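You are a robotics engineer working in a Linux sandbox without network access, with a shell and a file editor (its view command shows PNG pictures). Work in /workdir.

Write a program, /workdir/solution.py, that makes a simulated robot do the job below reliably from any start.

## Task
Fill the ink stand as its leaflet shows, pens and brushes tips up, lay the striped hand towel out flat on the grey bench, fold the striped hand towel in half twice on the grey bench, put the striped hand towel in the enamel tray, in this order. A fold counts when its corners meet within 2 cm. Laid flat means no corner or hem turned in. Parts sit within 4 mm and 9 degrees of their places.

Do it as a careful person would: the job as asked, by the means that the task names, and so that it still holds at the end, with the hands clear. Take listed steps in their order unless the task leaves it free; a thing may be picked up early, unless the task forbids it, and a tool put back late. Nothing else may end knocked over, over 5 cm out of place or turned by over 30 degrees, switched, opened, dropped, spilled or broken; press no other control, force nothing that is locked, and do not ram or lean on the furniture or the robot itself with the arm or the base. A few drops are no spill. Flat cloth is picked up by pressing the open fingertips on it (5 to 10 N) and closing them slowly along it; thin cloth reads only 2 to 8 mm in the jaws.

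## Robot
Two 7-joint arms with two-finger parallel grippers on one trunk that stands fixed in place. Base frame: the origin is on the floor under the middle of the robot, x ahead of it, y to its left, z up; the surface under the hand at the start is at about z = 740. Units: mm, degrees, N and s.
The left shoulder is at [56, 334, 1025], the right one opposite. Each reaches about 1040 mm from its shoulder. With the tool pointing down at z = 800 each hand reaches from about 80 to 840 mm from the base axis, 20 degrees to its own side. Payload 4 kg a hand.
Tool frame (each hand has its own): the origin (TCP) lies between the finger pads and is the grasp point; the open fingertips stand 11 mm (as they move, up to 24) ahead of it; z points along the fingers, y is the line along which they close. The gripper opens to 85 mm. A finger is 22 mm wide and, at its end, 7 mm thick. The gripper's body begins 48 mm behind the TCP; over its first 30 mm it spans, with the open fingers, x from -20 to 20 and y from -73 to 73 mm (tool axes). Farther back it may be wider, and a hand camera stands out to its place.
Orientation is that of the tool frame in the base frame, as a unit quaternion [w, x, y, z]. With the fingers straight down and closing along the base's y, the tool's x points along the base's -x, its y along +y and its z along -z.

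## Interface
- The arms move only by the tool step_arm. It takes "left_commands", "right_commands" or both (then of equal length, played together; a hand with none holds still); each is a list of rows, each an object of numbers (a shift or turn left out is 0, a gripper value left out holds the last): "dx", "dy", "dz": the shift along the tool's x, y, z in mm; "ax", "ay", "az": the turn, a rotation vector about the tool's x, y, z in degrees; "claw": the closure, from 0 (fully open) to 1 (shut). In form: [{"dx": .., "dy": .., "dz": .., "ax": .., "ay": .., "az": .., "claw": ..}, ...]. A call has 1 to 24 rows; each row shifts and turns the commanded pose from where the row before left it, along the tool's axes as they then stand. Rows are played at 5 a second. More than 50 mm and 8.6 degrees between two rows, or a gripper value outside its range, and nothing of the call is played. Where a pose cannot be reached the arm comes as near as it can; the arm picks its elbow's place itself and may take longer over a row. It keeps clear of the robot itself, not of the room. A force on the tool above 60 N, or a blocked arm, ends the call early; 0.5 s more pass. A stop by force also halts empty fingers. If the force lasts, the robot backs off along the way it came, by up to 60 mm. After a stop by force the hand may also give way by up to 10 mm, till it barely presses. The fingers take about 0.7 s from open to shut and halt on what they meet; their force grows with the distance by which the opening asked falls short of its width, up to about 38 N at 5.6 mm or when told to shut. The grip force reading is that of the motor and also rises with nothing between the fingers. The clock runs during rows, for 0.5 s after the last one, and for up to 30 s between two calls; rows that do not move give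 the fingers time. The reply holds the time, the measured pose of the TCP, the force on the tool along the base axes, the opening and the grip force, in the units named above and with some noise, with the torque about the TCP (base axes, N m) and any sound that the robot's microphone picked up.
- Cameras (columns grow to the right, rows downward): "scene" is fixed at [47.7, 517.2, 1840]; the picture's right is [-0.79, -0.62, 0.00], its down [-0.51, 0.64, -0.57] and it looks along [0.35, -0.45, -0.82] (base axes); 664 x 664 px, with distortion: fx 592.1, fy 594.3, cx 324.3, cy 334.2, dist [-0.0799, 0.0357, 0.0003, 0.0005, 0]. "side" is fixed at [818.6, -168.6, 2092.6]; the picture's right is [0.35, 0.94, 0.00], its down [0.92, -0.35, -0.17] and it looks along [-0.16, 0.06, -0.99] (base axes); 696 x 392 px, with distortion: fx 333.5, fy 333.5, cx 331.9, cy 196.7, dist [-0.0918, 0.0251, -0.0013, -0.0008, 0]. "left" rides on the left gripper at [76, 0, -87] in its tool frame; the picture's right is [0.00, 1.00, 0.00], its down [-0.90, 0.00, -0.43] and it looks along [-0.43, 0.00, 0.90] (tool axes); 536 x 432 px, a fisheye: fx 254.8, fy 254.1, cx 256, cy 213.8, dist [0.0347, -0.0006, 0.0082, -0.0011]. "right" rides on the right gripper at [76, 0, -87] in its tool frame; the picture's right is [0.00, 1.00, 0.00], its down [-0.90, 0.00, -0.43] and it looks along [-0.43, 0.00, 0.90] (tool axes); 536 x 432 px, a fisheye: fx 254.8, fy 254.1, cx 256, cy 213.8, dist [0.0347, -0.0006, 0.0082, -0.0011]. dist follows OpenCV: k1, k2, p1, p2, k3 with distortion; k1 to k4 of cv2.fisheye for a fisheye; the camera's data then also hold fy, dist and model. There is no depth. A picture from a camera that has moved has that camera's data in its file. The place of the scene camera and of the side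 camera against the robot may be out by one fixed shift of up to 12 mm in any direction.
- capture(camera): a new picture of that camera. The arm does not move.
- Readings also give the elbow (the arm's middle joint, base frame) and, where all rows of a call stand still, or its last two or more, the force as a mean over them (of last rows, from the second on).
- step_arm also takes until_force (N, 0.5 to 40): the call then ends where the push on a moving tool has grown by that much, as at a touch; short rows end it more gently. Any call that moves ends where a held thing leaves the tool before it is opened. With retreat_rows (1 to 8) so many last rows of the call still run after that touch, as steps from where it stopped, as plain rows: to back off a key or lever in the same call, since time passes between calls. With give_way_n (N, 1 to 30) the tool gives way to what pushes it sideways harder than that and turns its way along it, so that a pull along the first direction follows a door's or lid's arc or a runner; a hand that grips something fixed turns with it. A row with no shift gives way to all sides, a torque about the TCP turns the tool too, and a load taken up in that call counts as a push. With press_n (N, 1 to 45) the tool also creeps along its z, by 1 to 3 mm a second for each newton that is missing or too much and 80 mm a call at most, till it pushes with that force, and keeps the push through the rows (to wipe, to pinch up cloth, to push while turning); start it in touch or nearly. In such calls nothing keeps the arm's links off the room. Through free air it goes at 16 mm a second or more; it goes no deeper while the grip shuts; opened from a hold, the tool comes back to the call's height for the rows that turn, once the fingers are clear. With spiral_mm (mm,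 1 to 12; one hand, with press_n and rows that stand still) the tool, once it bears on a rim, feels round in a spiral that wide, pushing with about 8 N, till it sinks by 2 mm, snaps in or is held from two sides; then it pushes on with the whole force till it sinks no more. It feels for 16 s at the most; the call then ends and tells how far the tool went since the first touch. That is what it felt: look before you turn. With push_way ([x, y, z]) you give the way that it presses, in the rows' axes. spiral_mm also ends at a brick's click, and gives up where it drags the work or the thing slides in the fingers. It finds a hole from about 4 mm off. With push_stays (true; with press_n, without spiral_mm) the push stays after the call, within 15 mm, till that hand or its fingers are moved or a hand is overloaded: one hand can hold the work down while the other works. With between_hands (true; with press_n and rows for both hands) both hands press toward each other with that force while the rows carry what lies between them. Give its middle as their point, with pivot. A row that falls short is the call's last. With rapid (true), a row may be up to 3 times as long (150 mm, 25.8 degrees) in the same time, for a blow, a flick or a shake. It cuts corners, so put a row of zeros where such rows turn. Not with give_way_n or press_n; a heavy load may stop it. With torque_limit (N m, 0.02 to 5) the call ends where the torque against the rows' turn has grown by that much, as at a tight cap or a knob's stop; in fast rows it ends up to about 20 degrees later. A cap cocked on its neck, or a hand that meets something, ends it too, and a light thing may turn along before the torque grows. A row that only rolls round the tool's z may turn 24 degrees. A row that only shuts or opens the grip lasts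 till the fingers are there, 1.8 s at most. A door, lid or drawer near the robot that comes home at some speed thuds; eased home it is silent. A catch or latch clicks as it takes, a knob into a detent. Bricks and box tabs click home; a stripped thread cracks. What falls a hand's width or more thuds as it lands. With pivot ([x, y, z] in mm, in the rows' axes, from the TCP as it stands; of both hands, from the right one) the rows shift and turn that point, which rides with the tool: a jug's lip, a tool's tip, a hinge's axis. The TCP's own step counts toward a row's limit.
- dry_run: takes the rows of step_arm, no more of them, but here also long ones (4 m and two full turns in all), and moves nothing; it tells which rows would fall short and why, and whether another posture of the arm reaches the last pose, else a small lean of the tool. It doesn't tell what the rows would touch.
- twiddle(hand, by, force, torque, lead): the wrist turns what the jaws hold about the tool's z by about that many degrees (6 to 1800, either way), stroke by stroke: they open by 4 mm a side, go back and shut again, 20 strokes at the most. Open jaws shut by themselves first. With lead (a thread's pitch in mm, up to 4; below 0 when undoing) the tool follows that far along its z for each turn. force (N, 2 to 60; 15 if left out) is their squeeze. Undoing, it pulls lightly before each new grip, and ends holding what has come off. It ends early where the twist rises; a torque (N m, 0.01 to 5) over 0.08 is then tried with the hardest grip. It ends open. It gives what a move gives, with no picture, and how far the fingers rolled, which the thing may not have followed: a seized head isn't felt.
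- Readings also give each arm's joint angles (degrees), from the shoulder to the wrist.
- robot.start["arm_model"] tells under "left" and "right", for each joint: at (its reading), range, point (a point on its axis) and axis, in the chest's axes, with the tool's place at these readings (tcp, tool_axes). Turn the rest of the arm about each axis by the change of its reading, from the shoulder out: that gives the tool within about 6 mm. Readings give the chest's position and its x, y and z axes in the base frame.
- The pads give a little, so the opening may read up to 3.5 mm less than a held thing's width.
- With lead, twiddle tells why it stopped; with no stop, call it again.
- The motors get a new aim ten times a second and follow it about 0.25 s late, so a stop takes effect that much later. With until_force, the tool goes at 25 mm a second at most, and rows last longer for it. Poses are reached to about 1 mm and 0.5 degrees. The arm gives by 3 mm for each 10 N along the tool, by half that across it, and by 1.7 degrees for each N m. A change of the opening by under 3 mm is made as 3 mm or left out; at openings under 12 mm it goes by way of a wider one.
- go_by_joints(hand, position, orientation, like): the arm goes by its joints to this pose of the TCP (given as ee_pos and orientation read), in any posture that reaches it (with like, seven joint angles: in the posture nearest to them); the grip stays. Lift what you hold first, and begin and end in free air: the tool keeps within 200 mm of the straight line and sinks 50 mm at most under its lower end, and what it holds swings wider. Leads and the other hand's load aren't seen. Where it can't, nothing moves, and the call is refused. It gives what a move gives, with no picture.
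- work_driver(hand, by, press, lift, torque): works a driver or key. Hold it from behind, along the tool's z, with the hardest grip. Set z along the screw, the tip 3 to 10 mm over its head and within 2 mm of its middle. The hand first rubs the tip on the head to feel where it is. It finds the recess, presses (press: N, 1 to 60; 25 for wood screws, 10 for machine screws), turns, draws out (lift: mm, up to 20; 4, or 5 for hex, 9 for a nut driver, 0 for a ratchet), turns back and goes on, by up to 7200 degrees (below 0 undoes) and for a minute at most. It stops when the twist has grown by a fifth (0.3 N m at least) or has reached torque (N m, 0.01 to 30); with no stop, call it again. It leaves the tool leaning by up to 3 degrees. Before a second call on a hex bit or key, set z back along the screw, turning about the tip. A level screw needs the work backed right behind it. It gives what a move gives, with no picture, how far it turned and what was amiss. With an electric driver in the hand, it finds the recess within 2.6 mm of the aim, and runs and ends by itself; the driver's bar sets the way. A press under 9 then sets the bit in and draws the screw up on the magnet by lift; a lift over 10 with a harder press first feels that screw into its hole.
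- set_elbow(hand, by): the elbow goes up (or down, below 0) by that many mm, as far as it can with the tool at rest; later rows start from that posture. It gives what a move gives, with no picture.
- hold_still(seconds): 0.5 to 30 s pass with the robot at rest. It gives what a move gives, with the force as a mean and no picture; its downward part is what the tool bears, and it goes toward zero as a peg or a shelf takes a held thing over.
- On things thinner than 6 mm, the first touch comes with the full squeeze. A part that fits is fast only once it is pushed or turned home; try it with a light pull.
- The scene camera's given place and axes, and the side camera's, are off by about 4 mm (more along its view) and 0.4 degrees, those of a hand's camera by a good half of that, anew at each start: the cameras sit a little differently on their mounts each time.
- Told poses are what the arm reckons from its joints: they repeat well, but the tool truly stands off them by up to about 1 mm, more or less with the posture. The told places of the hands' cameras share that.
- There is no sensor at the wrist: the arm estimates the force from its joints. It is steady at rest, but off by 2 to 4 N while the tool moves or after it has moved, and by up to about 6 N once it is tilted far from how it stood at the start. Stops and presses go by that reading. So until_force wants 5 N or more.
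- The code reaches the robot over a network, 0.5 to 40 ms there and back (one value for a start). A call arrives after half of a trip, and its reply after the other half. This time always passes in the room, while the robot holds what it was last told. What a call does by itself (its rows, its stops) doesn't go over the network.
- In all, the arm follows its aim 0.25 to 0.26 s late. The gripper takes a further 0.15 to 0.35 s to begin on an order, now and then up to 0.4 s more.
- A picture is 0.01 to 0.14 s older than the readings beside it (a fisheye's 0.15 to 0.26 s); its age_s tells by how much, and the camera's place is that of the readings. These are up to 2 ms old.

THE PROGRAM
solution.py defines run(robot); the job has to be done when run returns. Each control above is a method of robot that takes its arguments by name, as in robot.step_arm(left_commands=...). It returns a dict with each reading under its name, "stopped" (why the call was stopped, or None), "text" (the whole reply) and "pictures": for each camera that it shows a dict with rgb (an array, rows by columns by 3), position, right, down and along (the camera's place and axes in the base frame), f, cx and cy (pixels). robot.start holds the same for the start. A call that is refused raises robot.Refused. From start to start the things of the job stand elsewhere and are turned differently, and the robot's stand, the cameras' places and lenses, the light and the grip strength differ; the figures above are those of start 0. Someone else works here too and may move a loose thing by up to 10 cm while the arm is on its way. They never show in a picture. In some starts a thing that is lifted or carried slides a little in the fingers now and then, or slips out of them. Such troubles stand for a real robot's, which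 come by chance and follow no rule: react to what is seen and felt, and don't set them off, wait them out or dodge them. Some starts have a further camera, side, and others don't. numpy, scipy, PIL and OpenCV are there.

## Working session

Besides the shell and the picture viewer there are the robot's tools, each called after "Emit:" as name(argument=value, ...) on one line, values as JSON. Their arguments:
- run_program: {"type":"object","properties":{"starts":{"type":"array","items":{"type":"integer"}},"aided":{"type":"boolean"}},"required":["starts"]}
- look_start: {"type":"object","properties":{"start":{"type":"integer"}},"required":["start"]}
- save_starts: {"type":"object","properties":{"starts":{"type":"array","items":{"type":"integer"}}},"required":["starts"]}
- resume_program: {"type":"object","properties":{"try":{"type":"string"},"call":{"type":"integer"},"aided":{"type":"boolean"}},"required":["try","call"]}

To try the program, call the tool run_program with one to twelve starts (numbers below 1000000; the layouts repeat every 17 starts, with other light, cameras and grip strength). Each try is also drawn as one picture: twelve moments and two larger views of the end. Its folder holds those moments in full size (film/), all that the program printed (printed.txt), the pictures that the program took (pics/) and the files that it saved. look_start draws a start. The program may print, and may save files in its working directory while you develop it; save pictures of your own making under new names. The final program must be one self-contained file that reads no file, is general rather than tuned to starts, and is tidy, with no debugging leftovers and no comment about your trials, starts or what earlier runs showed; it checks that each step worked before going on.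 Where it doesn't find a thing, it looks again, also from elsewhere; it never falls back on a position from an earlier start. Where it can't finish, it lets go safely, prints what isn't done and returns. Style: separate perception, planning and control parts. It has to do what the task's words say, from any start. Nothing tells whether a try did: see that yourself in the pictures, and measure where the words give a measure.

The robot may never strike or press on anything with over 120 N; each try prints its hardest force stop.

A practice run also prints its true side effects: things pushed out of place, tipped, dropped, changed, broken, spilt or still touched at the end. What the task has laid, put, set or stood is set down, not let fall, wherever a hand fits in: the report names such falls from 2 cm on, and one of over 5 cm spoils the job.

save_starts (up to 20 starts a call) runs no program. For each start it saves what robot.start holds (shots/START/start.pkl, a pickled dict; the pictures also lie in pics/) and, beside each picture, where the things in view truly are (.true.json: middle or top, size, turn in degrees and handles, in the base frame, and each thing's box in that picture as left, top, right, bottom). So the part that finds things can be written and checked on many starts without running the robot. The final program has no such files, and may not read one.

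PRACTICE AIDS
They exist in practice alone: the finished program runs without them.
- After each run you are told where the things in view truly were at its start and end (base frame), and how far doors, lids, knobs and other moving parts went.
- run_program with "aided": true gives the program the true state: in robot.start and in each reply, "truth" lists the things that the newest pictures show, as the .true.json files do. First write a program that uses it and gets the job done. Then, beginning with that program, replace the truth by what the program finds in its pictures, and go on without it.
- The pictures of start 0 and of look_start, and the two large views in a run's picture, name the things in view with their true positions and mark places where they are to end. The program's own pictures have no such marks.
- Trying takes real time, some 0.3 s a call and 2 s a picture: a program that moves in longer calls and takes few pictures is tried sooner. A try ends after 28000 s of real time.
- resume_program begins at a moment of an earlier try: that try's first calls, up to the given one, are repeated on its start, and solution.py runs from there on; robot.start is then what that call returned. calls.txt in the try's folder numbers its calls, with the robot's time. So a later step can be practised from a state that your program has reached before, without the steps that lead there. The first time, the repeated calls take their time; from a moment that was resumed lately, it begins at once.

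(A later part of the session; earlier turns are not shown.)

```bash
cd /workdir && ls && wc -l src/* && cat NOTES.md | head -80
```

```text
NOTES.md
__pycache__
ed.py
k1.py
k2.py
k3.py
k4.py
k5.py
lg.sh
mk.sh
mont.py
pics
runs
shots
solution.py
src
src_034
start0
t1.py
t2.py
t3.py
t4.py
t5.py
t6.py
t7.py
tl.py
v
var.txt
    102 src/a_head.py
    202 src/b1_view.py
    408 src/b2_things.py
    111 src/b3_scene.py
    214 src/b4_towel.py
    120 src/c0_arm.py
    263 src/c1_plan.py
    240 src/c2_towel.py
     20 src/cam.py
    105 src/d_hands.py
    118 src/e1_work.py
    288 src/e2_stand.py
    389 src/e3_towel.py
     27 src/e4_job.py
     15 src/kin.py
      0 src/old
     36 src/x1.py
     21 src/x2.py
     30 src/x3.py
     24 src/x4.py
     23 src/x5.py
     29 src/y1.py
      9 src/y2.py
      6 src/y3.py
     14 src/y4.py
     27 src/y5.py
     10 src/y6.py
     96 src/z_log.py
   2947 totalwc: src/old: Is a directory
```

```bash
cd /workdir && cat src/a_head.py src/c0_arm.py src/d_hands.py src/e1_work.py
```

```text
"""Fill the ink stand, then flatten the towel, fold it twice and put it in the tray.

The file has four parts: geometry, perception (pictures to poses), planning (poses to
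hand poses) and control (the arms, and the steps of the job with their checks).
Units are mm, degrees and N, in the robot's base frame.
"""
from dataclasses import dataclass, field

import cv2
import numpy as np
from scipy import ndimage
from scipy.optimize import least_squares, minimize
from scipy.spatial.transform import Rotation

# --------------------------------------------------------------------------------------
# Geometry
# --------------------------------------------------------------------------------------

BENCH_Z = 740.0
HANDS = ("left", "right")
SIDE = {"left": 1.0, "right": -1.0}
CAMERA_MOUNT = np.array([76.0, 0.0, -87.0])
FINGER_REACH = 24.0
UP = np.array([0.0, 0.0, 1.0])


def unit(vector):
    vector = np.asarray(vector, float)
    return vector / (np.linalg.norm(vector) + 1e-12)


def heading(vector):
    return float(np.degrees(np.arctan2(vector[1], vector[0])))


def angle_between(a, b):
    return float(np.degrees(np.arccos(np.clip(unit(a) @ unit(b), -1.0, 1.0))))


def way(angle):
    """The level unit vector with this heading."""
    return np.array([np.cos(np.radians(angle)), np.sin(np.radians(angle))])


def wrap(angle, period=360.0, middle=0.0):
    return (angle - middle + period / 2) % period - period / 2 + middle


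def turn(vector):
    """The matrix of a rotation vector given in degrees."""
    return Rotation.from_rotvec(vector, degrees=True).as_matrix()


def turn_z(angle):
    return turn([0.0, 0.0, angle])


def at(xy, z):
    return np.array([xy[0], xy[1], z], float)


def distance(a, b):
    """Level distance between two points."""
    return float(np.hypot(a[0] - b[0], a[1] - b[1]))


def tool_axes(facing, lean=(0.0, 0.0)):
    """Tool axes with the camera at heading `facing` and the wrist leaning towards `lean`."""
    return turn([-lean[1], lean[0], 0.0]) @ turn_z(facing) @ np.diag([1.0, -1.0, -1.0])


def facing_and_lean(hand, axes):
    """The inverse of tool_axes, with the facing inside the range of that hand's wrist."""
    back = -axes[:, 2]
    lean = unit(back[:2]) * np.degrees(np.arccos(np.clip(back[2], -1.0, 1.0)))
    facing = heading(turn([lean[1], -lean[0], 0.0]) @ axes[:, 0])
    return np.array([wrap(facing, middle=-45.0 * SIDE[hand]), *lean])


@dataclass
class Pose:
    """A frame: of a tool, or of a thing."""
    point: np.ndarray
    axes: np.ndarray

    def place(self, local):
        return np.asarray(local, float) @ self.axes.T + self.point

    def local(self, points):
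        return (np.asarray(points, float) - self.point) @ self.axes

    def shifted(self, shift):
        return Pose(self.point + np.asarray(shift, float), self.axes)

    def at_height(self, z):
        return Pose(at(self.point, z), self.axes)

    @property
    def yaw(self):
        return heading(self.axes[:, 0])


# --------------------------------------------------------------------------------------
# Planning: the arms' paths and postures
# --------------------------------------------------------------------------------------

UPPER_ARM, FOREARM, HAND_LENGTH = 421.0, 314.0, 309.0


def shoulder(hand):
    return np.array([60.0, 335.0 * SIDE[hand], 1025.0])


def wrist_roll(hand, pose):
    """How far the camera is turned from the way the arm points."""
    pointing = heading(pose.point - pose.axes[:, 2] * HAND_LENGTH - shoulder(hand))
    return abs(facing_and_lean(hand, pose.axes)[0] - pointing)


def reachable(hand, pose, roll=125.0):
    """Whether the arm holds this tool pose with its elbow up and its joints off their ends."""
    span = pose.point - pose.axes[:, 2] * HAND_LENGTH - shoulder(hand)
    length = np.linalg.norm(span)
    if not 262.0 < length < 715.0:
        return False
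    bend = np.arccos((length ** 2 + FOREARM ** 2 - UPPER_ARM ** 2) / (2 * length * FOREARM))
    forearm = unit(span) * np.cos(bend) - unit(UP - unit(span) * unit(span)[2]) * np.sin(bend)
    return angle_between(forearm, pose.axes[:, 2]) < 110.0 and wrist_roll(hand, pose) < roll


def line_of(hand, start, end, rows):
    """Tool poses on the way from one to another, with the roll kept inside the wrist's range."""
    first, last = facing_and_lean(hand, start.axes), facing_and_lean(hand, end.axes)
    poses = []
    for share in np.arange(1, rows + 1) / rows:
        angles = first + (last - first) * share
        poses.append(Pose(start.point + (end.point - start.point) * share, tool_axes(angles[0], angles[1:])))
    return poses


def rows_needed(hand, start, end, step):
    change = facing_and_lean(hand, end.axes) - facing_and_lean(hand, start.axes)
    swing = np.hypot(abs(change[0]) + 0.5 * np.linalg.norm(change[1:]), np.linalg.norm(change[1:]))
    return int(max(1, np.ceil(np.linalg.norm(end.point - start.point) / step), np.ceil(swing / 8.0)))


def path_through(hand, poses, step=45.0):
    """One pose per row, from the first of these poses through the others."""
    return [pose for start, end in zip(poses, poses[1:]) for pose in line_of(hand, start, end, rows_needed(hand, start, end, step))]


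class Arm:
    """An arm's kinematics. The robot follows rows with the least joint motion, so its elbow drifts."""

    def __init__(self, start, hand):
        model = start["arm_model"][hand]
        chest = Pose(np.array(start["chest position"], float), np.array(start["chest axes"], float).T)
        self.side, self.told, self.limits = SIDE[hand], np.array(model["at"], float), np.array(model["range"], float)
        self.points, self.axes = chest.place(model["point"]), np.array(model["axis"], float) @ chest.axes.T
        self.tool = Pose(chest.place(model["tcp"]), chest.axes @ np.array(model["tool_axes"], float).T)

    def links(self, joints):
        """The tool's pose, and a point on each joint's axis with its direction."""
        frame, points, axes = Pose(np.zeros(3), np.eye(3)), [], []
        for point, axis, swing in zip(self.points, self.axes, turn(self.axes * (joints - self.told)[:, None])):
            points.append(frame.place(point))
            axes.append(frame.axes @ axis)
            frame = Pose(frame.place(point - swing @ point), frame.axes @ swing)
        return Pose(frame.place(self.tool.point), frame.axes @ self.tool.axes), np.array(points), np.array(axes)

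    def followed(self, joints, goal):
        """The joints after a short move of the tool to `goal`."""
        for _ in range(3):
            tool, points, axes = self.links(joints)
            jacobian = np.vstack([np.cross(axes, tool.point - points).T / 1000.0, axes.T])
            miss = np.r_[(goal.point - tool.point) / 1000.0, Rotation.from_matrix(goal.axes @ tool.axes.T).as_rotvec()]
            joints = joints + np.degrees(jacobian.T @ np.linalg.solve(jacobian @ jacobian.T + 1e-4 * np.eye(6), miss))
        return joints

    def swing_axes(self, span):
        """Across the line from shoulder to wrist: the way up, and the way outward."""
        top = unit(UP - unit(span) * unit(span)[2])
        return np.array([top, self.side * np.cross(top, unit(span))])

    def posture(self, pose, swivel, wrist_sign):
        """The joints for a tool pose, with the elbow swung outward by `swivel` and the wrist bent one way or the other."""
        span = pose.point - pose.axes[:, 2] * HAND_LENGTH - self.points[1]
        cos = np.clip((UPPER_ARM ** 2 + span @ span - FOREARM ** 2) / (2 * UPPER_ARM * np.linalg.norm(span)), -1.0, 1.0)
        upper = unit(span) * cos + way(swivel) @ self.swing_axes(span) * np.sqrt(1.0 - cos ** 2)
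        wanted = [UP, upper, span - upper * UPPER_ARM, pose.axes[:, 2], pose.axes[:, 0]]
        joints = np.zeros(7)
        joints[1::2] = np.array([angle_between(*wanted[index:index + 2]) for index in range(3)]) * [1.0, 1.0, wrist_sign]
        for index in range(4):
            tool, points, axes = self.links(joints)
            now, goal, axis = (points[3] - points[1], points[5] - points[3], tool.axes[:, 2], tool.axes[:, 0])[index], wanted[index + 1], axes[2 * index]
            joints[2 * index] = heading([now @ goal - (now @ axis) * (goal @ axis), np.cross(now, goal) @ axis])
        return self.followed(joints, pose)

    def strain(self, joints, path, wall):
        """How near a path comes to the joints' ends, the wall or a straight wrist. Under 0 it is easy, from 10 on it would fail."""
        worst = -10.0
        for pose in path:
            joints = self.followed(joints, pose)
            tool, points, _ = self.links(joints)
            swivel = heading(self.swing_axes(points[5] - points[1]) @ (points[3] - points[1]))
            slack = np.minimum(joints - self.limits[:, 0], self.limits[:, 1] - joints) * [0.4, 1.0, 0.4, 2.0, 0.4, 2.0, 0.4]
            worst = max(worst, 11.0 - slack.min(), 0.25 * (wall + 125.0 - points[3, 1]), 0.25 * (abs(swivel - 15.0) - 38.0),
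                        0.5 * (16.0 - abs(joints[5])), 3.0 * np.linalg.norm(tool.point - pose.point) - 10.0)
            if worst > 40.0:
                break
        return float(worst)

    def best_posture(self, joints, path, wall):
        """The posture at the first pose of a path from which it goes best, and its strain; nearer to `joints` is better."""
        postures = [self.posture(path[0], swivel, sign) for swivel in (20.0, 5.0, 35.0, -12.0, 48.0) for sign in (1.0, -1.0)]
        postures = [posture for posture in postures if abs(posture[4]) < 140.0] or postures
        strains = [self.strain(posture, path, wall) for posture in postures]
        best = np.argmin([max(strain, -3.0) + 0.02 * abs(posture - joints).max() + 0.1 * index
                          for index, (strain, posture) in enumerate(zip(strains, postures))])
        return postures[best], strains[best]


# --------------------------------------------------------------------------------------
# Control: the arms
# --------------------------------------------------------------------------------------

class Hands:
    """Plays paths of tool poses on the arms and keeps track of the commanded poses."""

    ROWS_PER_CALL = 24

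    def __init__(self, robot):
        self.robot = robot
        self.reading = robot.start
        self.arms = {hand: Arm(robot.start, hand) for hand in HANDS}
        self.aim = {hand: self.pose(hand) for hand in HANDS}

    def pose(self, hand):
        w, x, y, z = self.reading[hand + "_orientation"]
        return Pose(np.array(self.reading[hand + "_ee_pos"], float), Rotation.from_quat([x, y, z, w]).as_matrix())

    def joints(self, hand):
        return np.array(self.reading[hand + "_joint angles"], float)

    def opening(self, hand):
        return float(self.reading[hand + "_gripper_width"])

    def grip_force(self, hand):
        return float(self.reading[hand + "_grasp_force"])

    def picture(self, camera):
        return self.robot.capture(camera=camera)["pictures"][camera]

    def rest(self, seconds=0.5):
        self.reading = {**self.reading, **self.robot.hold_still(seconds=seconds)}

    def forget_press(self, hands):
        """After a press the commanded pose is not known; in free air it is the measured one."""
        for hand in hands:
            self.aim[hand] = Pose(self.pose(hand).point, self.aim[hand].axes)

    def swing(self, hand, goal, joints):
        """Go by the joints into a posture, in as many parts as keep each near a straight line."""
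        arm, first = self.arms[hand], self.joints(hand)
        bulge = np.linalg.norm(arm.links((first + joints) / 2)[0].point - (self.aim[hand].point + goal.point) / 2)
        parts = 1 + int(np.sqrt(bulge / 95.0))
        for part in range(1, parts + 1):
            like = first + (joints - first) * part / parts
            pose = goal if part == parts else arm.links(like)[0]
            x, y, z, w = Rotation.from_matrix(pose.axes).as_quat().tolist()
            try:
                reply = self.robot.go_by_joints(hand=hand, position=pose.point.tolist(), orientation=[w, x, y, z], like=like.tolist())
            except self.robot.Refused:
                continue
            self.reading = {**self.reading, **reply}
            self.aim[hand] = self.pose(hand)
            if reply["stopped"]:
                return

    def play(self, paths, openings=None, **options):
        """Play one pose per row for each hand in `paths`; return why it stopped, or None."""
        length = len(next(iter(paths.values())))
        for first in range(0, length, self.ROWS_PER_CALL):
            commands = {}
            for hand, path in paths.items():
                rows = []
                for index in range(first, min(length, first + self.ROWS_PER_CALL)):
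                    last, pose = self.aim[hand], path[index]
                    swing = Rotation.from_matrix(last.axes.T @ pose.axes).as_rotvec(degrees=True)
                    row = dict(zip(("dx", "dy", "dz", "ax", "ay", "az"), map(float, [*last.local(pose.point), *swing])))
                    if openings is not None:
                        row["claw"] = float(np.clip(1.0 - openings[index] / 85.0, 0.0, 1.0))
                    rows.append(row)
                    self.aim[hand] = pose
                commands[hand + "_commands"] = rows
            self.reading = self.robot.step_arm(**commands, **options)
            stopped = self.reading["stopped"] or ("out of reach" if "out of reach" in self.reading["text"] else None)
            for hand in paths:
                if stopped:
                    self.aim[hand] = self.pose(hand)
                elif "press_n" in options:
                    self.aim[hand] = Pose(self.pose(hand).point, self.aim[hand].axes)
            if stopped:
                return stopped
        return None

    def follow(self, routes, step=45.0, opening=None, **options):
        """Go through waypoints in straight lines; the hands pass theirs at the same time."""
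        paths = {hand: [] for hand in routes}
        last = dict(self.aim)
        for waypoints in zip(*routes.values()):
            goals = dict(zip(routes, waypoints))
            rows = max(rows_needed(hand, last[hand], goals[hand], step) for hand in routes)
            for hand in routes:
                paths[hand] += line_of(hand, last[hand], goals[hand], rows)
            last.update(goals)
        length = len(next(iter(paths.values())))
        return self.play(paths, None if opening is None else [opening] * length, **options)

    def move(self, hand, *waypoints, **options):
        return self.follow({hand: waypoints}, **options)

    def stay(self, hands, rows, opening=None, **options):
        paths = {hand: [self.aim[hand]] * rows for hand in hands}
        return self.play(paths, None if opening is None else [opening] * rows, **options)


class Unfinished(Exception):
    """A step of the job could not be done."""


class Worker:
    """Looking and moving about over the bench, for all steps of the job."""

    PARKED = {"left": Pose(np.array([380.0, 490.0, 1080.0]), tool_axes(-20.0)),
              "right": Pose(np.array([420.0, -390.0, 1080.0]), tool_axes(15.0))}

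    def __init__(self, robot):
        self.hands = Hands(robot)
        self.mount_error = {hand: np.zeros(6) for hand in HANDS}
        self.bench_tone = {hand: None for hand in HANDS}
        self.scene = None

    def look(self, hand):
        """A picture is a little older than its readings, so the arm first comes to rest."""
        hands = self.hands
        hands.rest()
        view = View(hands.picture(hand), hands.pose(hand), hands.opening(hand), self.mount_error[hand], self.bench_tone[hand])
        if self.bench_tone[hand] is None:
            self.bench_tone[hand] = view.bench_tone
        return view

    def reach(self, hand, goal, relief, load=None, opening=None, then=()):
        """Go up as far as the things on the way ask for, across, and down; tell whether the hand arrived.

        Where that, or the poses to come in `then`, would strain the arm, it crosses by its joints into a better posture.
        """
        hands, arm, start = self.hands, self.hands.arms[hand], self.hands.aim[hand]
        points = hand_points(85.0) if load is None else np.vstack([hand_points(40.0), load])
        level = crossing_level(hand, start, goal, relief, points)
        waypoints = [pose.at_height(level) for pose in (start, goal) if pose.point[2] < level] + [goal]
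        strain = arm.strain(hands.joints(hand), path_through(hand, [start, *waypoints, *then]), relief.wall)
        route = swing_route(hand, arm, hands.joints(hand), start, [goal, *then], level, relief, points) if strain > 0.0 else None
        if strain > 0: note("strain", hand, strain, route and route[3], route and route[2])
        if route is not None and route[3] < strain - 2.0:
            leaving, arrival, joints, _ = route
            if leaving.point[2] > start.point[2] + 1.0:
                hands.move(hand, leaving)
            hands.swing(hand, arrival, joints)
            if distance(hands.aim[hand].point, goal.point) < 10.0 and angle_between(hands.aim[hand].axes[:, 2], goal.axes[:, 2]) < 5.0:
                waypoints = [goal]
            else:
                waypoints = [hands.aim[hand].at_height(max(level, hands.aim[hand].point[2])), goal.at_height(max(level, goal.point[2])), goal]
        if len(waypoints) > 1 and strain > 0.0 and hands.move(hand, *waypoints[:-1], opening=opening):
            return False
        return hands.move(hand, *waypoints[-1 if strain > 0.0 else 0:], opening=opening) is None

    def make_way_for(self, hand, relief):
        other = "left" if hand == "right" else "right"
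        if np.linalg.norm(self.hands.aim[other].point - self.PARKED[other].point) > 20.0:
            self.reach(other, self.PARKED[other], relief)

    def travel(self, hand, goal, relief, load=None, opening=None, then=()):
        """Move one hand with the other out of its way."""
        self.make_way_for(hand, relief)
        return self.reach(hand, goal, relief, load, opening, then)

    def look_down(self, hand, point, height, relief, **options):
        pose = viewpoint(hand, relief, point, height, **options)
        if pose is None:
            return None
        load = options.get("load")
        self.travel(hand, pose, relief, load, opening=85.0 if load is None else None)
        return self.look(hand)

    def survey(self, aside=0.0):
        """Look over the whole bench from three places; `aside` shifts them for another try."""
        relief = Relief(self.scene)
        left, right, middle = (camera_above(hand, (x + 0.4 * aside, y + aside), 440.0, 0.0, 15.0)
                               for hand, x, y in (("left", 480.0, 280.0), ("right", 480.0, -350.0), ("right", 490.0, -70.0)))
        self.reach("right", right, relief, opening=85.0)
        self.reach("left", left, relief, opening=85.0)
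        views = [self.look("left"), self.look("right")]
        self.travel("right", middle, relief)
        views.append(self.look("right"))
        self.scene = read_scene(views, self.scene)

    def pinch(self, tools, opening, inward=None, grip=0.0):
        """Press the open fingertips on the cloth and close them slowly, with a level shift `inward` for each hand; tell whether all hold it.

        A ridge of several layers is closed on only as far as `grip`: squeezed harder, its inner layers are pushed out.
        """
        hands = self.hands
        hands.follow({hand: [tool] for hand, tool in tools.items()}, until_force=10.0)
        hands.stay(tools, 5, press_n=9.0)
        last = grip + 10.7 if grip else 0.0
        shares = np.linspace(0.0, 1.0, int((opening - last) / 6.1) + 2)[1:]
        openings = [*(opening + (last - opening) * shares), *[grip] * (grip > 0.0)]
        paths = {hand: [hands.aim[hand].shifted(at(inward[hand], 0.0) * (1.0 - width / opening) if inward else 0.0) for width in openings] for hand in tools}
        hands.play(paths, openings, press_n=9.0)
        if not grip and max(hands.opening(hand) for hand in tools) > 4.5:
            hands.stay(tools, 4, opening=0.0, press_n=3.0)
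        hands.follow({hand: [hands.aim[hand].shifted(UP * 12.0)] for hand in tools})
        hands.forget_press(tools)
        return all(grip + 0.5 < hands.opening(hand) < 30.0 for hand in tools)

    def unpinch(self, names, opening):
        """The reverse of a pinch, from just above the ground: the fingertips spread the ridge out again."""
        hands = self.hands
        hands.follow({hand: [hands.aim[hand].shifted(-UP * 14.0)] for hand in names}, until_force=7.0)
        hands.stay(names, 3, press_n=7.0)
        openings = np.linspace(16.0, opening, int(opening / 8.0))
        hands.play({hand: [hands.aim[hand]] * len(openings) for hand in names}, openings, press_n=7.0)
        hands.follow({hand: [hands.aim[hand].shifted(UP * 50.0)] for hand in names})
        hands.forget_press(names)

    def stand_back(self):
        """Leave both hands open and clear of everything; what one still holds is first lowered till it rests."""
        hands = self.hands
        for hand in HANDS:
            if 0.5 < hands.opening(hand) < 45.0 and hands.grip_force(hand) > 2.5:
                hands.move(hand, hands.aim[hand].at_height(BENCH_Z + 20.0), until_force=6.0)
                hands.stay([hand], 3, opening=hands.opening(hand) + 15.0)
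        for hand in HANDS:
            self.reach(hand, self.PARKED[hand], Relief(self.scene))
```

```bash
cd /workdir && cat src/c1_plan.py
```

```text
# --------------------------------------------------------------------------------------
# Planning: clearance and grips
# --------------------------------------------------------------------------------------

def hand_points(opening):
    """Points on the outside of a hand and its camera, in the tool frame."""
    half, tip = opening / 2, FINGER_REACH - 13.0 * (opening / 85.0) ** 3
    finger = np.vstack([box_points((-11, half, tip - 38), (11, half + 7, tip), 3),
                        box_points((-15, half, tip - 62), (15, half + 26, tip - 42), 3),
                        box_points((-20, 10, -78), (20, 50 + half * 0.55, -52), 3)])
    body = [ring_points(radius, z, 10) for radius, z in ((39, -85), (40, -110), (44, -140), (46, -180), (46, -230), (50, -300))]
    return np.vstack([finger, finger * [1, -1, 1], *body, CAMERA_MOUNT + box_points((-21, -21, -26), (21, 21, 14), 3)])


class Relief:
    """A height map of all that the hands have to keep clear of; before the first survey, a cautious guess."""

    CELL = 4.0

    def __init__(self, scene, without=None, towel=True):
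        self.plan = plan = Plan([], (60.0, -1000.0), (1150.0, 760.0), BENCH_Z, self.CELL)
        if scene is None:
            self.heights, self.wall = BENCH_Z + np.where(plan.xy[..., 0] < 640.0, 190.0, 290.0), -650.0
            return
        bench = scene.resample(scene.bench, plan)
        known = np.zeros(bench.shape, bool)
        heights = np.full(bench.shape, BENCH_Z, np.float32)

        def add(mask, top):
            heights[mask] = np.maximum(heights, top)[mask]
            known[grown(mask, 14 / self.CELL)] = True

        if scene.board is not None:
            add(plan.inside(footprint(scene.board, scene.board_size)), BOARD_TOP)
        if scene.tray is not None:
            floor = plan.inside(footprint(scene.tray, TRAY_SIZE - 30.0))
            add(floor, TRAY_FLOOR)
            add(plan.inside(footprint(scene.tray, TRAY_SIZE + 6.0)) & ~floor, TRAY_TOP)
        if scene.stand is not None:
            add(plan.inside(footprint(scene.stand, STAND_SIZE + 4.0)), STAND_TOP)
            for part in scene.seated - {without}:
                seat = scene.seat_of(part)
                if part.shape is BOTTLE:
                    add(plan.inside(footprint(seat, (32.0, 32.0))), SEAT_Z + 39.0)
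                add(plan.near(seat.point, {BOTTLE: 12.0, POT: 19.0, PEN: 10.0}[part.shape]), SEAT_Z + part.shape.height)
        for part, spots in scene.spots.items():
            if part.shape is not PEN and spots and part not in scene.seated:
                add(plan.near(spots[0], 27.0), BENCH_Z if part is without else scene.floor_under(spots[0]) + part.shape.height)
        if scene.towel is not None:
            cloth = scene.resample(scene.towel, plan)
            rise = np.minimum(85.0, 15.0 + 2.0 * self.CELL * ndimage.distance_transform_edt(cloth))
            add(cloth, BENCH_Z + rise * towel)
        if scene.leaflet is not None:
            local = scene.leaflet.local(np.dstack([plan.xy, heights]))
            add((local[..., 0] > -5.0) & (local[..., 0] < 280.0) & (np.abs(local[..., 1]) < 225.0), BENCH_Z + np.minimum(2.05 * (local[..., 0] + 5.0), 275.0))
        add(opened(shrunk(bench, 3) & scene.resample(scene.plan.seen & ~scene.bare, plan) & ~known, 2), BENCH_Z + 50.0)
        self.wall = float(plan.xy[bench][:, 1].min())
        heights[plan.xy[..., 1] < self.wall + 30.0] = 2000.0
        self.heights = heights
        free = bench & (heights < BENCH_Z + 1.0) & scene.resample(scene.plan.seen, plan)
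        self.room = (ndimage.distance_transform_edt(free) * self.CELL).astype(np.float32)

    def clearance(self, pose, points):
        """The least height of these tool points above what lies under them."""
        world = pose.place(points)
        cells = np.clip(np.round((world[:, :2] - self.plan.low) / self.CELL).astype(int), 0, np.array(self.heights.shape) - 1)
        return float((world[:, 2] - self.heights[cells[:, 0], cells[:, 1]]).min())

    def free_places(self, room, cost, count=150):
        """Bare places of the bench with so much room around them, the cheapest first."""
        places, rooms = self.plan.xy[::4, ::4].reshape(-1, 2), self.room[::4, ::4].ravel()
        places, rooms = places[rooms >= room], rooms[rooms >= room]
        return places[np.argsort(cost(places, rooms))][:count]


def crossing_level(hand, start, goal, relief, points):
    """The height at which a hand can go straight from above one pose to above another."""
    across = path_through(hand, [start.at_height(BENCH_Z), start.at_height(BENCH_Z), goal.at_height(BENCH_Z)], 8.0)
    return BENCH_Z + 22.0 - min(relief.clearance(pose, points) for pose in across)


def swing_route(hand, arm, joints, start, goals, level, relief, points):
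    """A way by the joints from above `start` to above the first goal, into the posture that suits all goals best."""
    for higher in (0.0, 30.0, 65.0, 110.0, 170.0):
        leaving, arrival = (pose.at_height(max(pose.point[2], level + higher)) for pose in (start, goals[0]))
        first = joints
        for pose in path_through(hand, [start, leaving]):
            first = arm.followed(first, pose)
        last, strain = arm.best_posture(first, [arrival] + path_through(hand, [arrival, *goals]), relief.wall)
        swing = [arm.links(first + (last - first) * share)[0] for share in np.linspace(0.0, 1.0, 30)]
        if min(relief.clearance(pose, points) for pose in swing) > 20.0:
            return leaving, arrival, last, strain
    return None


def camera_above(hand, point, height, facing, tilt=0.0):
    """The tool pose that puts its camera this high over a point, the wrist leaning away from the camera by `tilt`."""
    axes = tool_axes(facing, -tilt * way(facing))
    return Pose(at(point, BENCH_Z + height) - axes @ CAMERA_MOUNT, axes)


def viewpoint(hand, relief, point, height, facing=None, tilts=(0.0, 15.0, -12.0, 28.0), load=None):
    """A tool pose that is in reach and clear of things, with the camera over a point; None if there is none."""
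    points = hand_points(85.0) if load is None else np.vstack([hand_points(20.0), load])
    if facing is None:
        facing = heading(at(point, 0.0) - shoulder(hand))
    for higher in (0.0, 50.0, 100.0, 160.0):
        for turned in (0.0, 40.0, -40.0, 80.0, -80.0, 115.0, -115.0):
            for tilt in tilts:
                pose = camera_above(hand, point, height + higher, facing + turned, tilt)
                if reachable(hand, pose) and relief.clearance(pose, points) > 20.0:
                    return pose
    return None


@dataclass
class Grip:
    """A hand's hold on a part: the tool's frame in the part's frame."""
    hand: str
    part: Part
    tool: Pose
    opening: float

    def tool_for(self, frame):
        return Pose(frame.place(self.tool.point), frame.axes @ self.tool.axes)

    def part_in(self, tool):
        axes = tool.axes @ self.tool.axes.T
        return Pose(tool.point - axes @ self.tool.point, axes)

    @property
    def load(self):
        return self.tool.local(np.vstack([*self.part.shape.pieces, UP * self.part.shape.height]))


def on_its_side(frame):
    """The same axis as `frame`, rolled so that x points down and y is level."""
    axis = frame.axes[:, 2]
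    level = unit(np.cross(UP, axis))
    return Pose(frame.point, np.array([np.cross(level, axis), level, axis]).T)


def standing_grips(hand, part):
    """From above, on the upper part of the body."""
    return [Grip(hand, part, Pose(UP * 47.0, tool_axes(facing)), part.shape.width + 22.0)
            for facing in range(0, 360, 90 if part.shape is BOTTLE else 15)]


def lying_grips(hand, part, frame, floor, slanted):
    """Across a lying part. A slanted grip comes from the side of its top, so that the hand can then stand it up."""
    grips = []
    for angle, flip in ((40.0, 1.0),) if slanted else ((90.0, 1.0), (90.0, -1.0)):
        cos, sin = way(angle)
        along = {(PEN, True): 62.0, (PEN, False): 60.0, (BOTTLE, True): 37.0, (BOTTLE, False): 20.0, (POT, True): 38.0, (POT, False): 26.0}[part.shape, slanted]
        axes = np.array([[-cos * flip, 0.0, -sin * flip], [0.0, flip, 0.0], [sin, 0.0, -cos]]).T
        lowest = -(frame.axes @ axes @ box_points((-11, 0, 0), (11, 0, FINGER_REACH)).T)[2].min()
        above = max(8.0, floor + 1.5 + lowest - frame.place(UP * (along - 11.0 * slanted))[2])
        grips.append(Grip(hand, part, Pose(np.array([-above, 0.0, along]), axes), part.shape.width + (16.0 if part.shape is PEN else 22.0)))
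    return grips


def best_grip(grips, frame, relief, least=-1.0):
    """Of the grips in reach, the one with the most room for the hand and the least roll of the wrist."""
    scored = []
    for grip in grips:
        tool = grip.tool_for(frame)
        if reachable(grip.hand, tool):
            rooms = [relief.clearance(tool, hand_points(grip.opening + more)) for more in (0.0, 14.0)]
            if rooms[0] > least:
                scored.append((min(rooms[0], 5.0) + 0.3 * min(rooms[1], 5.0) - 0.03 * wrist_roll(grip.hand, tool), grip))
    return max(scored, key=lambda entry: entry[0])[1] if scored else None


def resting_place(grip, relief, near, floor_lying, lying, avoid=()):
    """Where the held part can be set down so that the right hand can take it on from there."""
    part, hand = grip.part, grip.hand

    def cost(places, rooms):
        return 0.25 * np.linalg.norm(places - near[:2], axis=1) - np.minimum(rooms, 90.0)

    for place in relief.free_places(45.0, cost, 400):
        if any(distance(place, spot) < 60.0 for spot in avoid) or not 330.0 < distance(place, shoulder("right")) < 640.0:
            continue
        if lying:
            frames = [lying_frame(place - way(angle) * part.shape.height / 2, floor_lying, angle) for angle in (-90, -60, -120, -30, -150, 0, 180)]
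        else:
            frames = [level_frame(place, BENCH_Z, angle) for angle in range(0, 360, 30)]
            frames.sort(key=lambda frame: wrist_roll(hand, grip.tool_for(frame)))
        for frame in frames:
            tool = grip.tool_for(frame)
            if not reachable(hand, tool, 115.0):
                continue
            points = np.vstack([hand_points(grip.opening), grip.load])
            own_low = tool.place(points)[:, 2].min() - BENCH_Z
            if relief.clearance(tool, points) < min(own_low, 10.0) - 0.5:
                continue
            if not lying or best_grip(lying_grips("right", part, frame, BENCH_Z, True), frame, relief) is not None:
                return frame
    return None


def seating_frame(grip, scene, relief, opening):
    """The part's frame in its seat, turned so that the hand has room. A pen's flats go square to the stand."""
    part = grip.part
    base = facing_and_lean(grip.hand, grip.tool_for(level_frame((0.0, 0.0), 0.0, 0.0)).axes)[0]
    if part.shape is PEN:
        facings = (-60.0, -120.0, -90.0, -75.0, -105.0) if opening > 12.1 else (-90.0, -75.0, -105.0, -60.0)
    else:
        facings = (0.0, 90.0, -90.0)
    frames = [scene.seat_of(part, facing - base) for facing in facings]
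    body = hand_points(grip.opening)
    body = body[body[:, 2] < -30.0]
    frames = [frame for frame in frames if reachable(grip.hand, grip.tool_for(frame), 135.0)]
    return max(frames, key=lambda frame: min(8.0, relief.clearance(grip.tool_for(frame), body)), default=None)


def towel_in_the_way(scene):
    """Whether the towel lies on the stand or against a part that is still to be seated."""
    if scene.towel is None:
        return False
    plan, reach = scene.plan, np.zeros_like(scene.towel)
    if scene.stand is None:
        return True
    reach |= plan.inside(footprint(scene.stand, STAND_SIZE + 8.0))
    for part, spots in scene.spots.items():
        if part.shape is not PEN and part not in scene.seated:
            if not spots:
                return True
            reach |= plan.near(spots[0], 40.0)
    return plan.area(reach & scene.towel) > 60.0


def towel_handles(scene):
    """Points well inside the heap, away from the stand and the parts, to lift it by."""
    plan, cloth = scene.plan, scene.towel.copy()
    if scene.stand is not None:
        cloth &= ~plan.inside(footprint(scene.stand, STAND_SIZE + 50.0))
    for spots in scene.spots.values():
        if spots:
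            cloth &= ~plan.near(spots[0], 45.0)
    depth, handles = ndimage.distance_transform_edt(cloth), []
    while depth.max() > 0 and len(handles) < 4:
        handles.append(plan.xy.reshape(-1, 2)[depth.argmax()])
        depth[plan.near(handles[-1], 45.0)] = 0
    return handles


def towel_siding(scene):
    """A bare place for the heap while the stand is filled, and the way in which it has the most room."""
    relief = Relief(scene, towel=False)
    taken = relief.room == 0
    if scene.stand is not None:
        lane = level_frame(scene.stand.place([25.0, -150.0, 0.0]), BENCH_Z, scene.stand.yaw)
        taken |= relief.plan.inside(footprint(lane, (90.0, 110.0)))
    room = ndimage.distance_transform_edt(~taken) * relief.CELL
    places = relief.plan.xy
    span = np.linalg.norm(places - shoulder("right")[:2], axis=-1)
    score = np.where((span > 290.0) & (span < 640.0), np.minimum(room, 130.0) - 0.04 * span, -1000.0)
    place = places.reshape(-1, 2)[score.argmax()]
    angle = max(range(0, 180, 15), key=lambda angle: relief.plan.values(room, place + np.outer([-60.0, 60.0], way(angle))).min())
    return place, way(angle)
```

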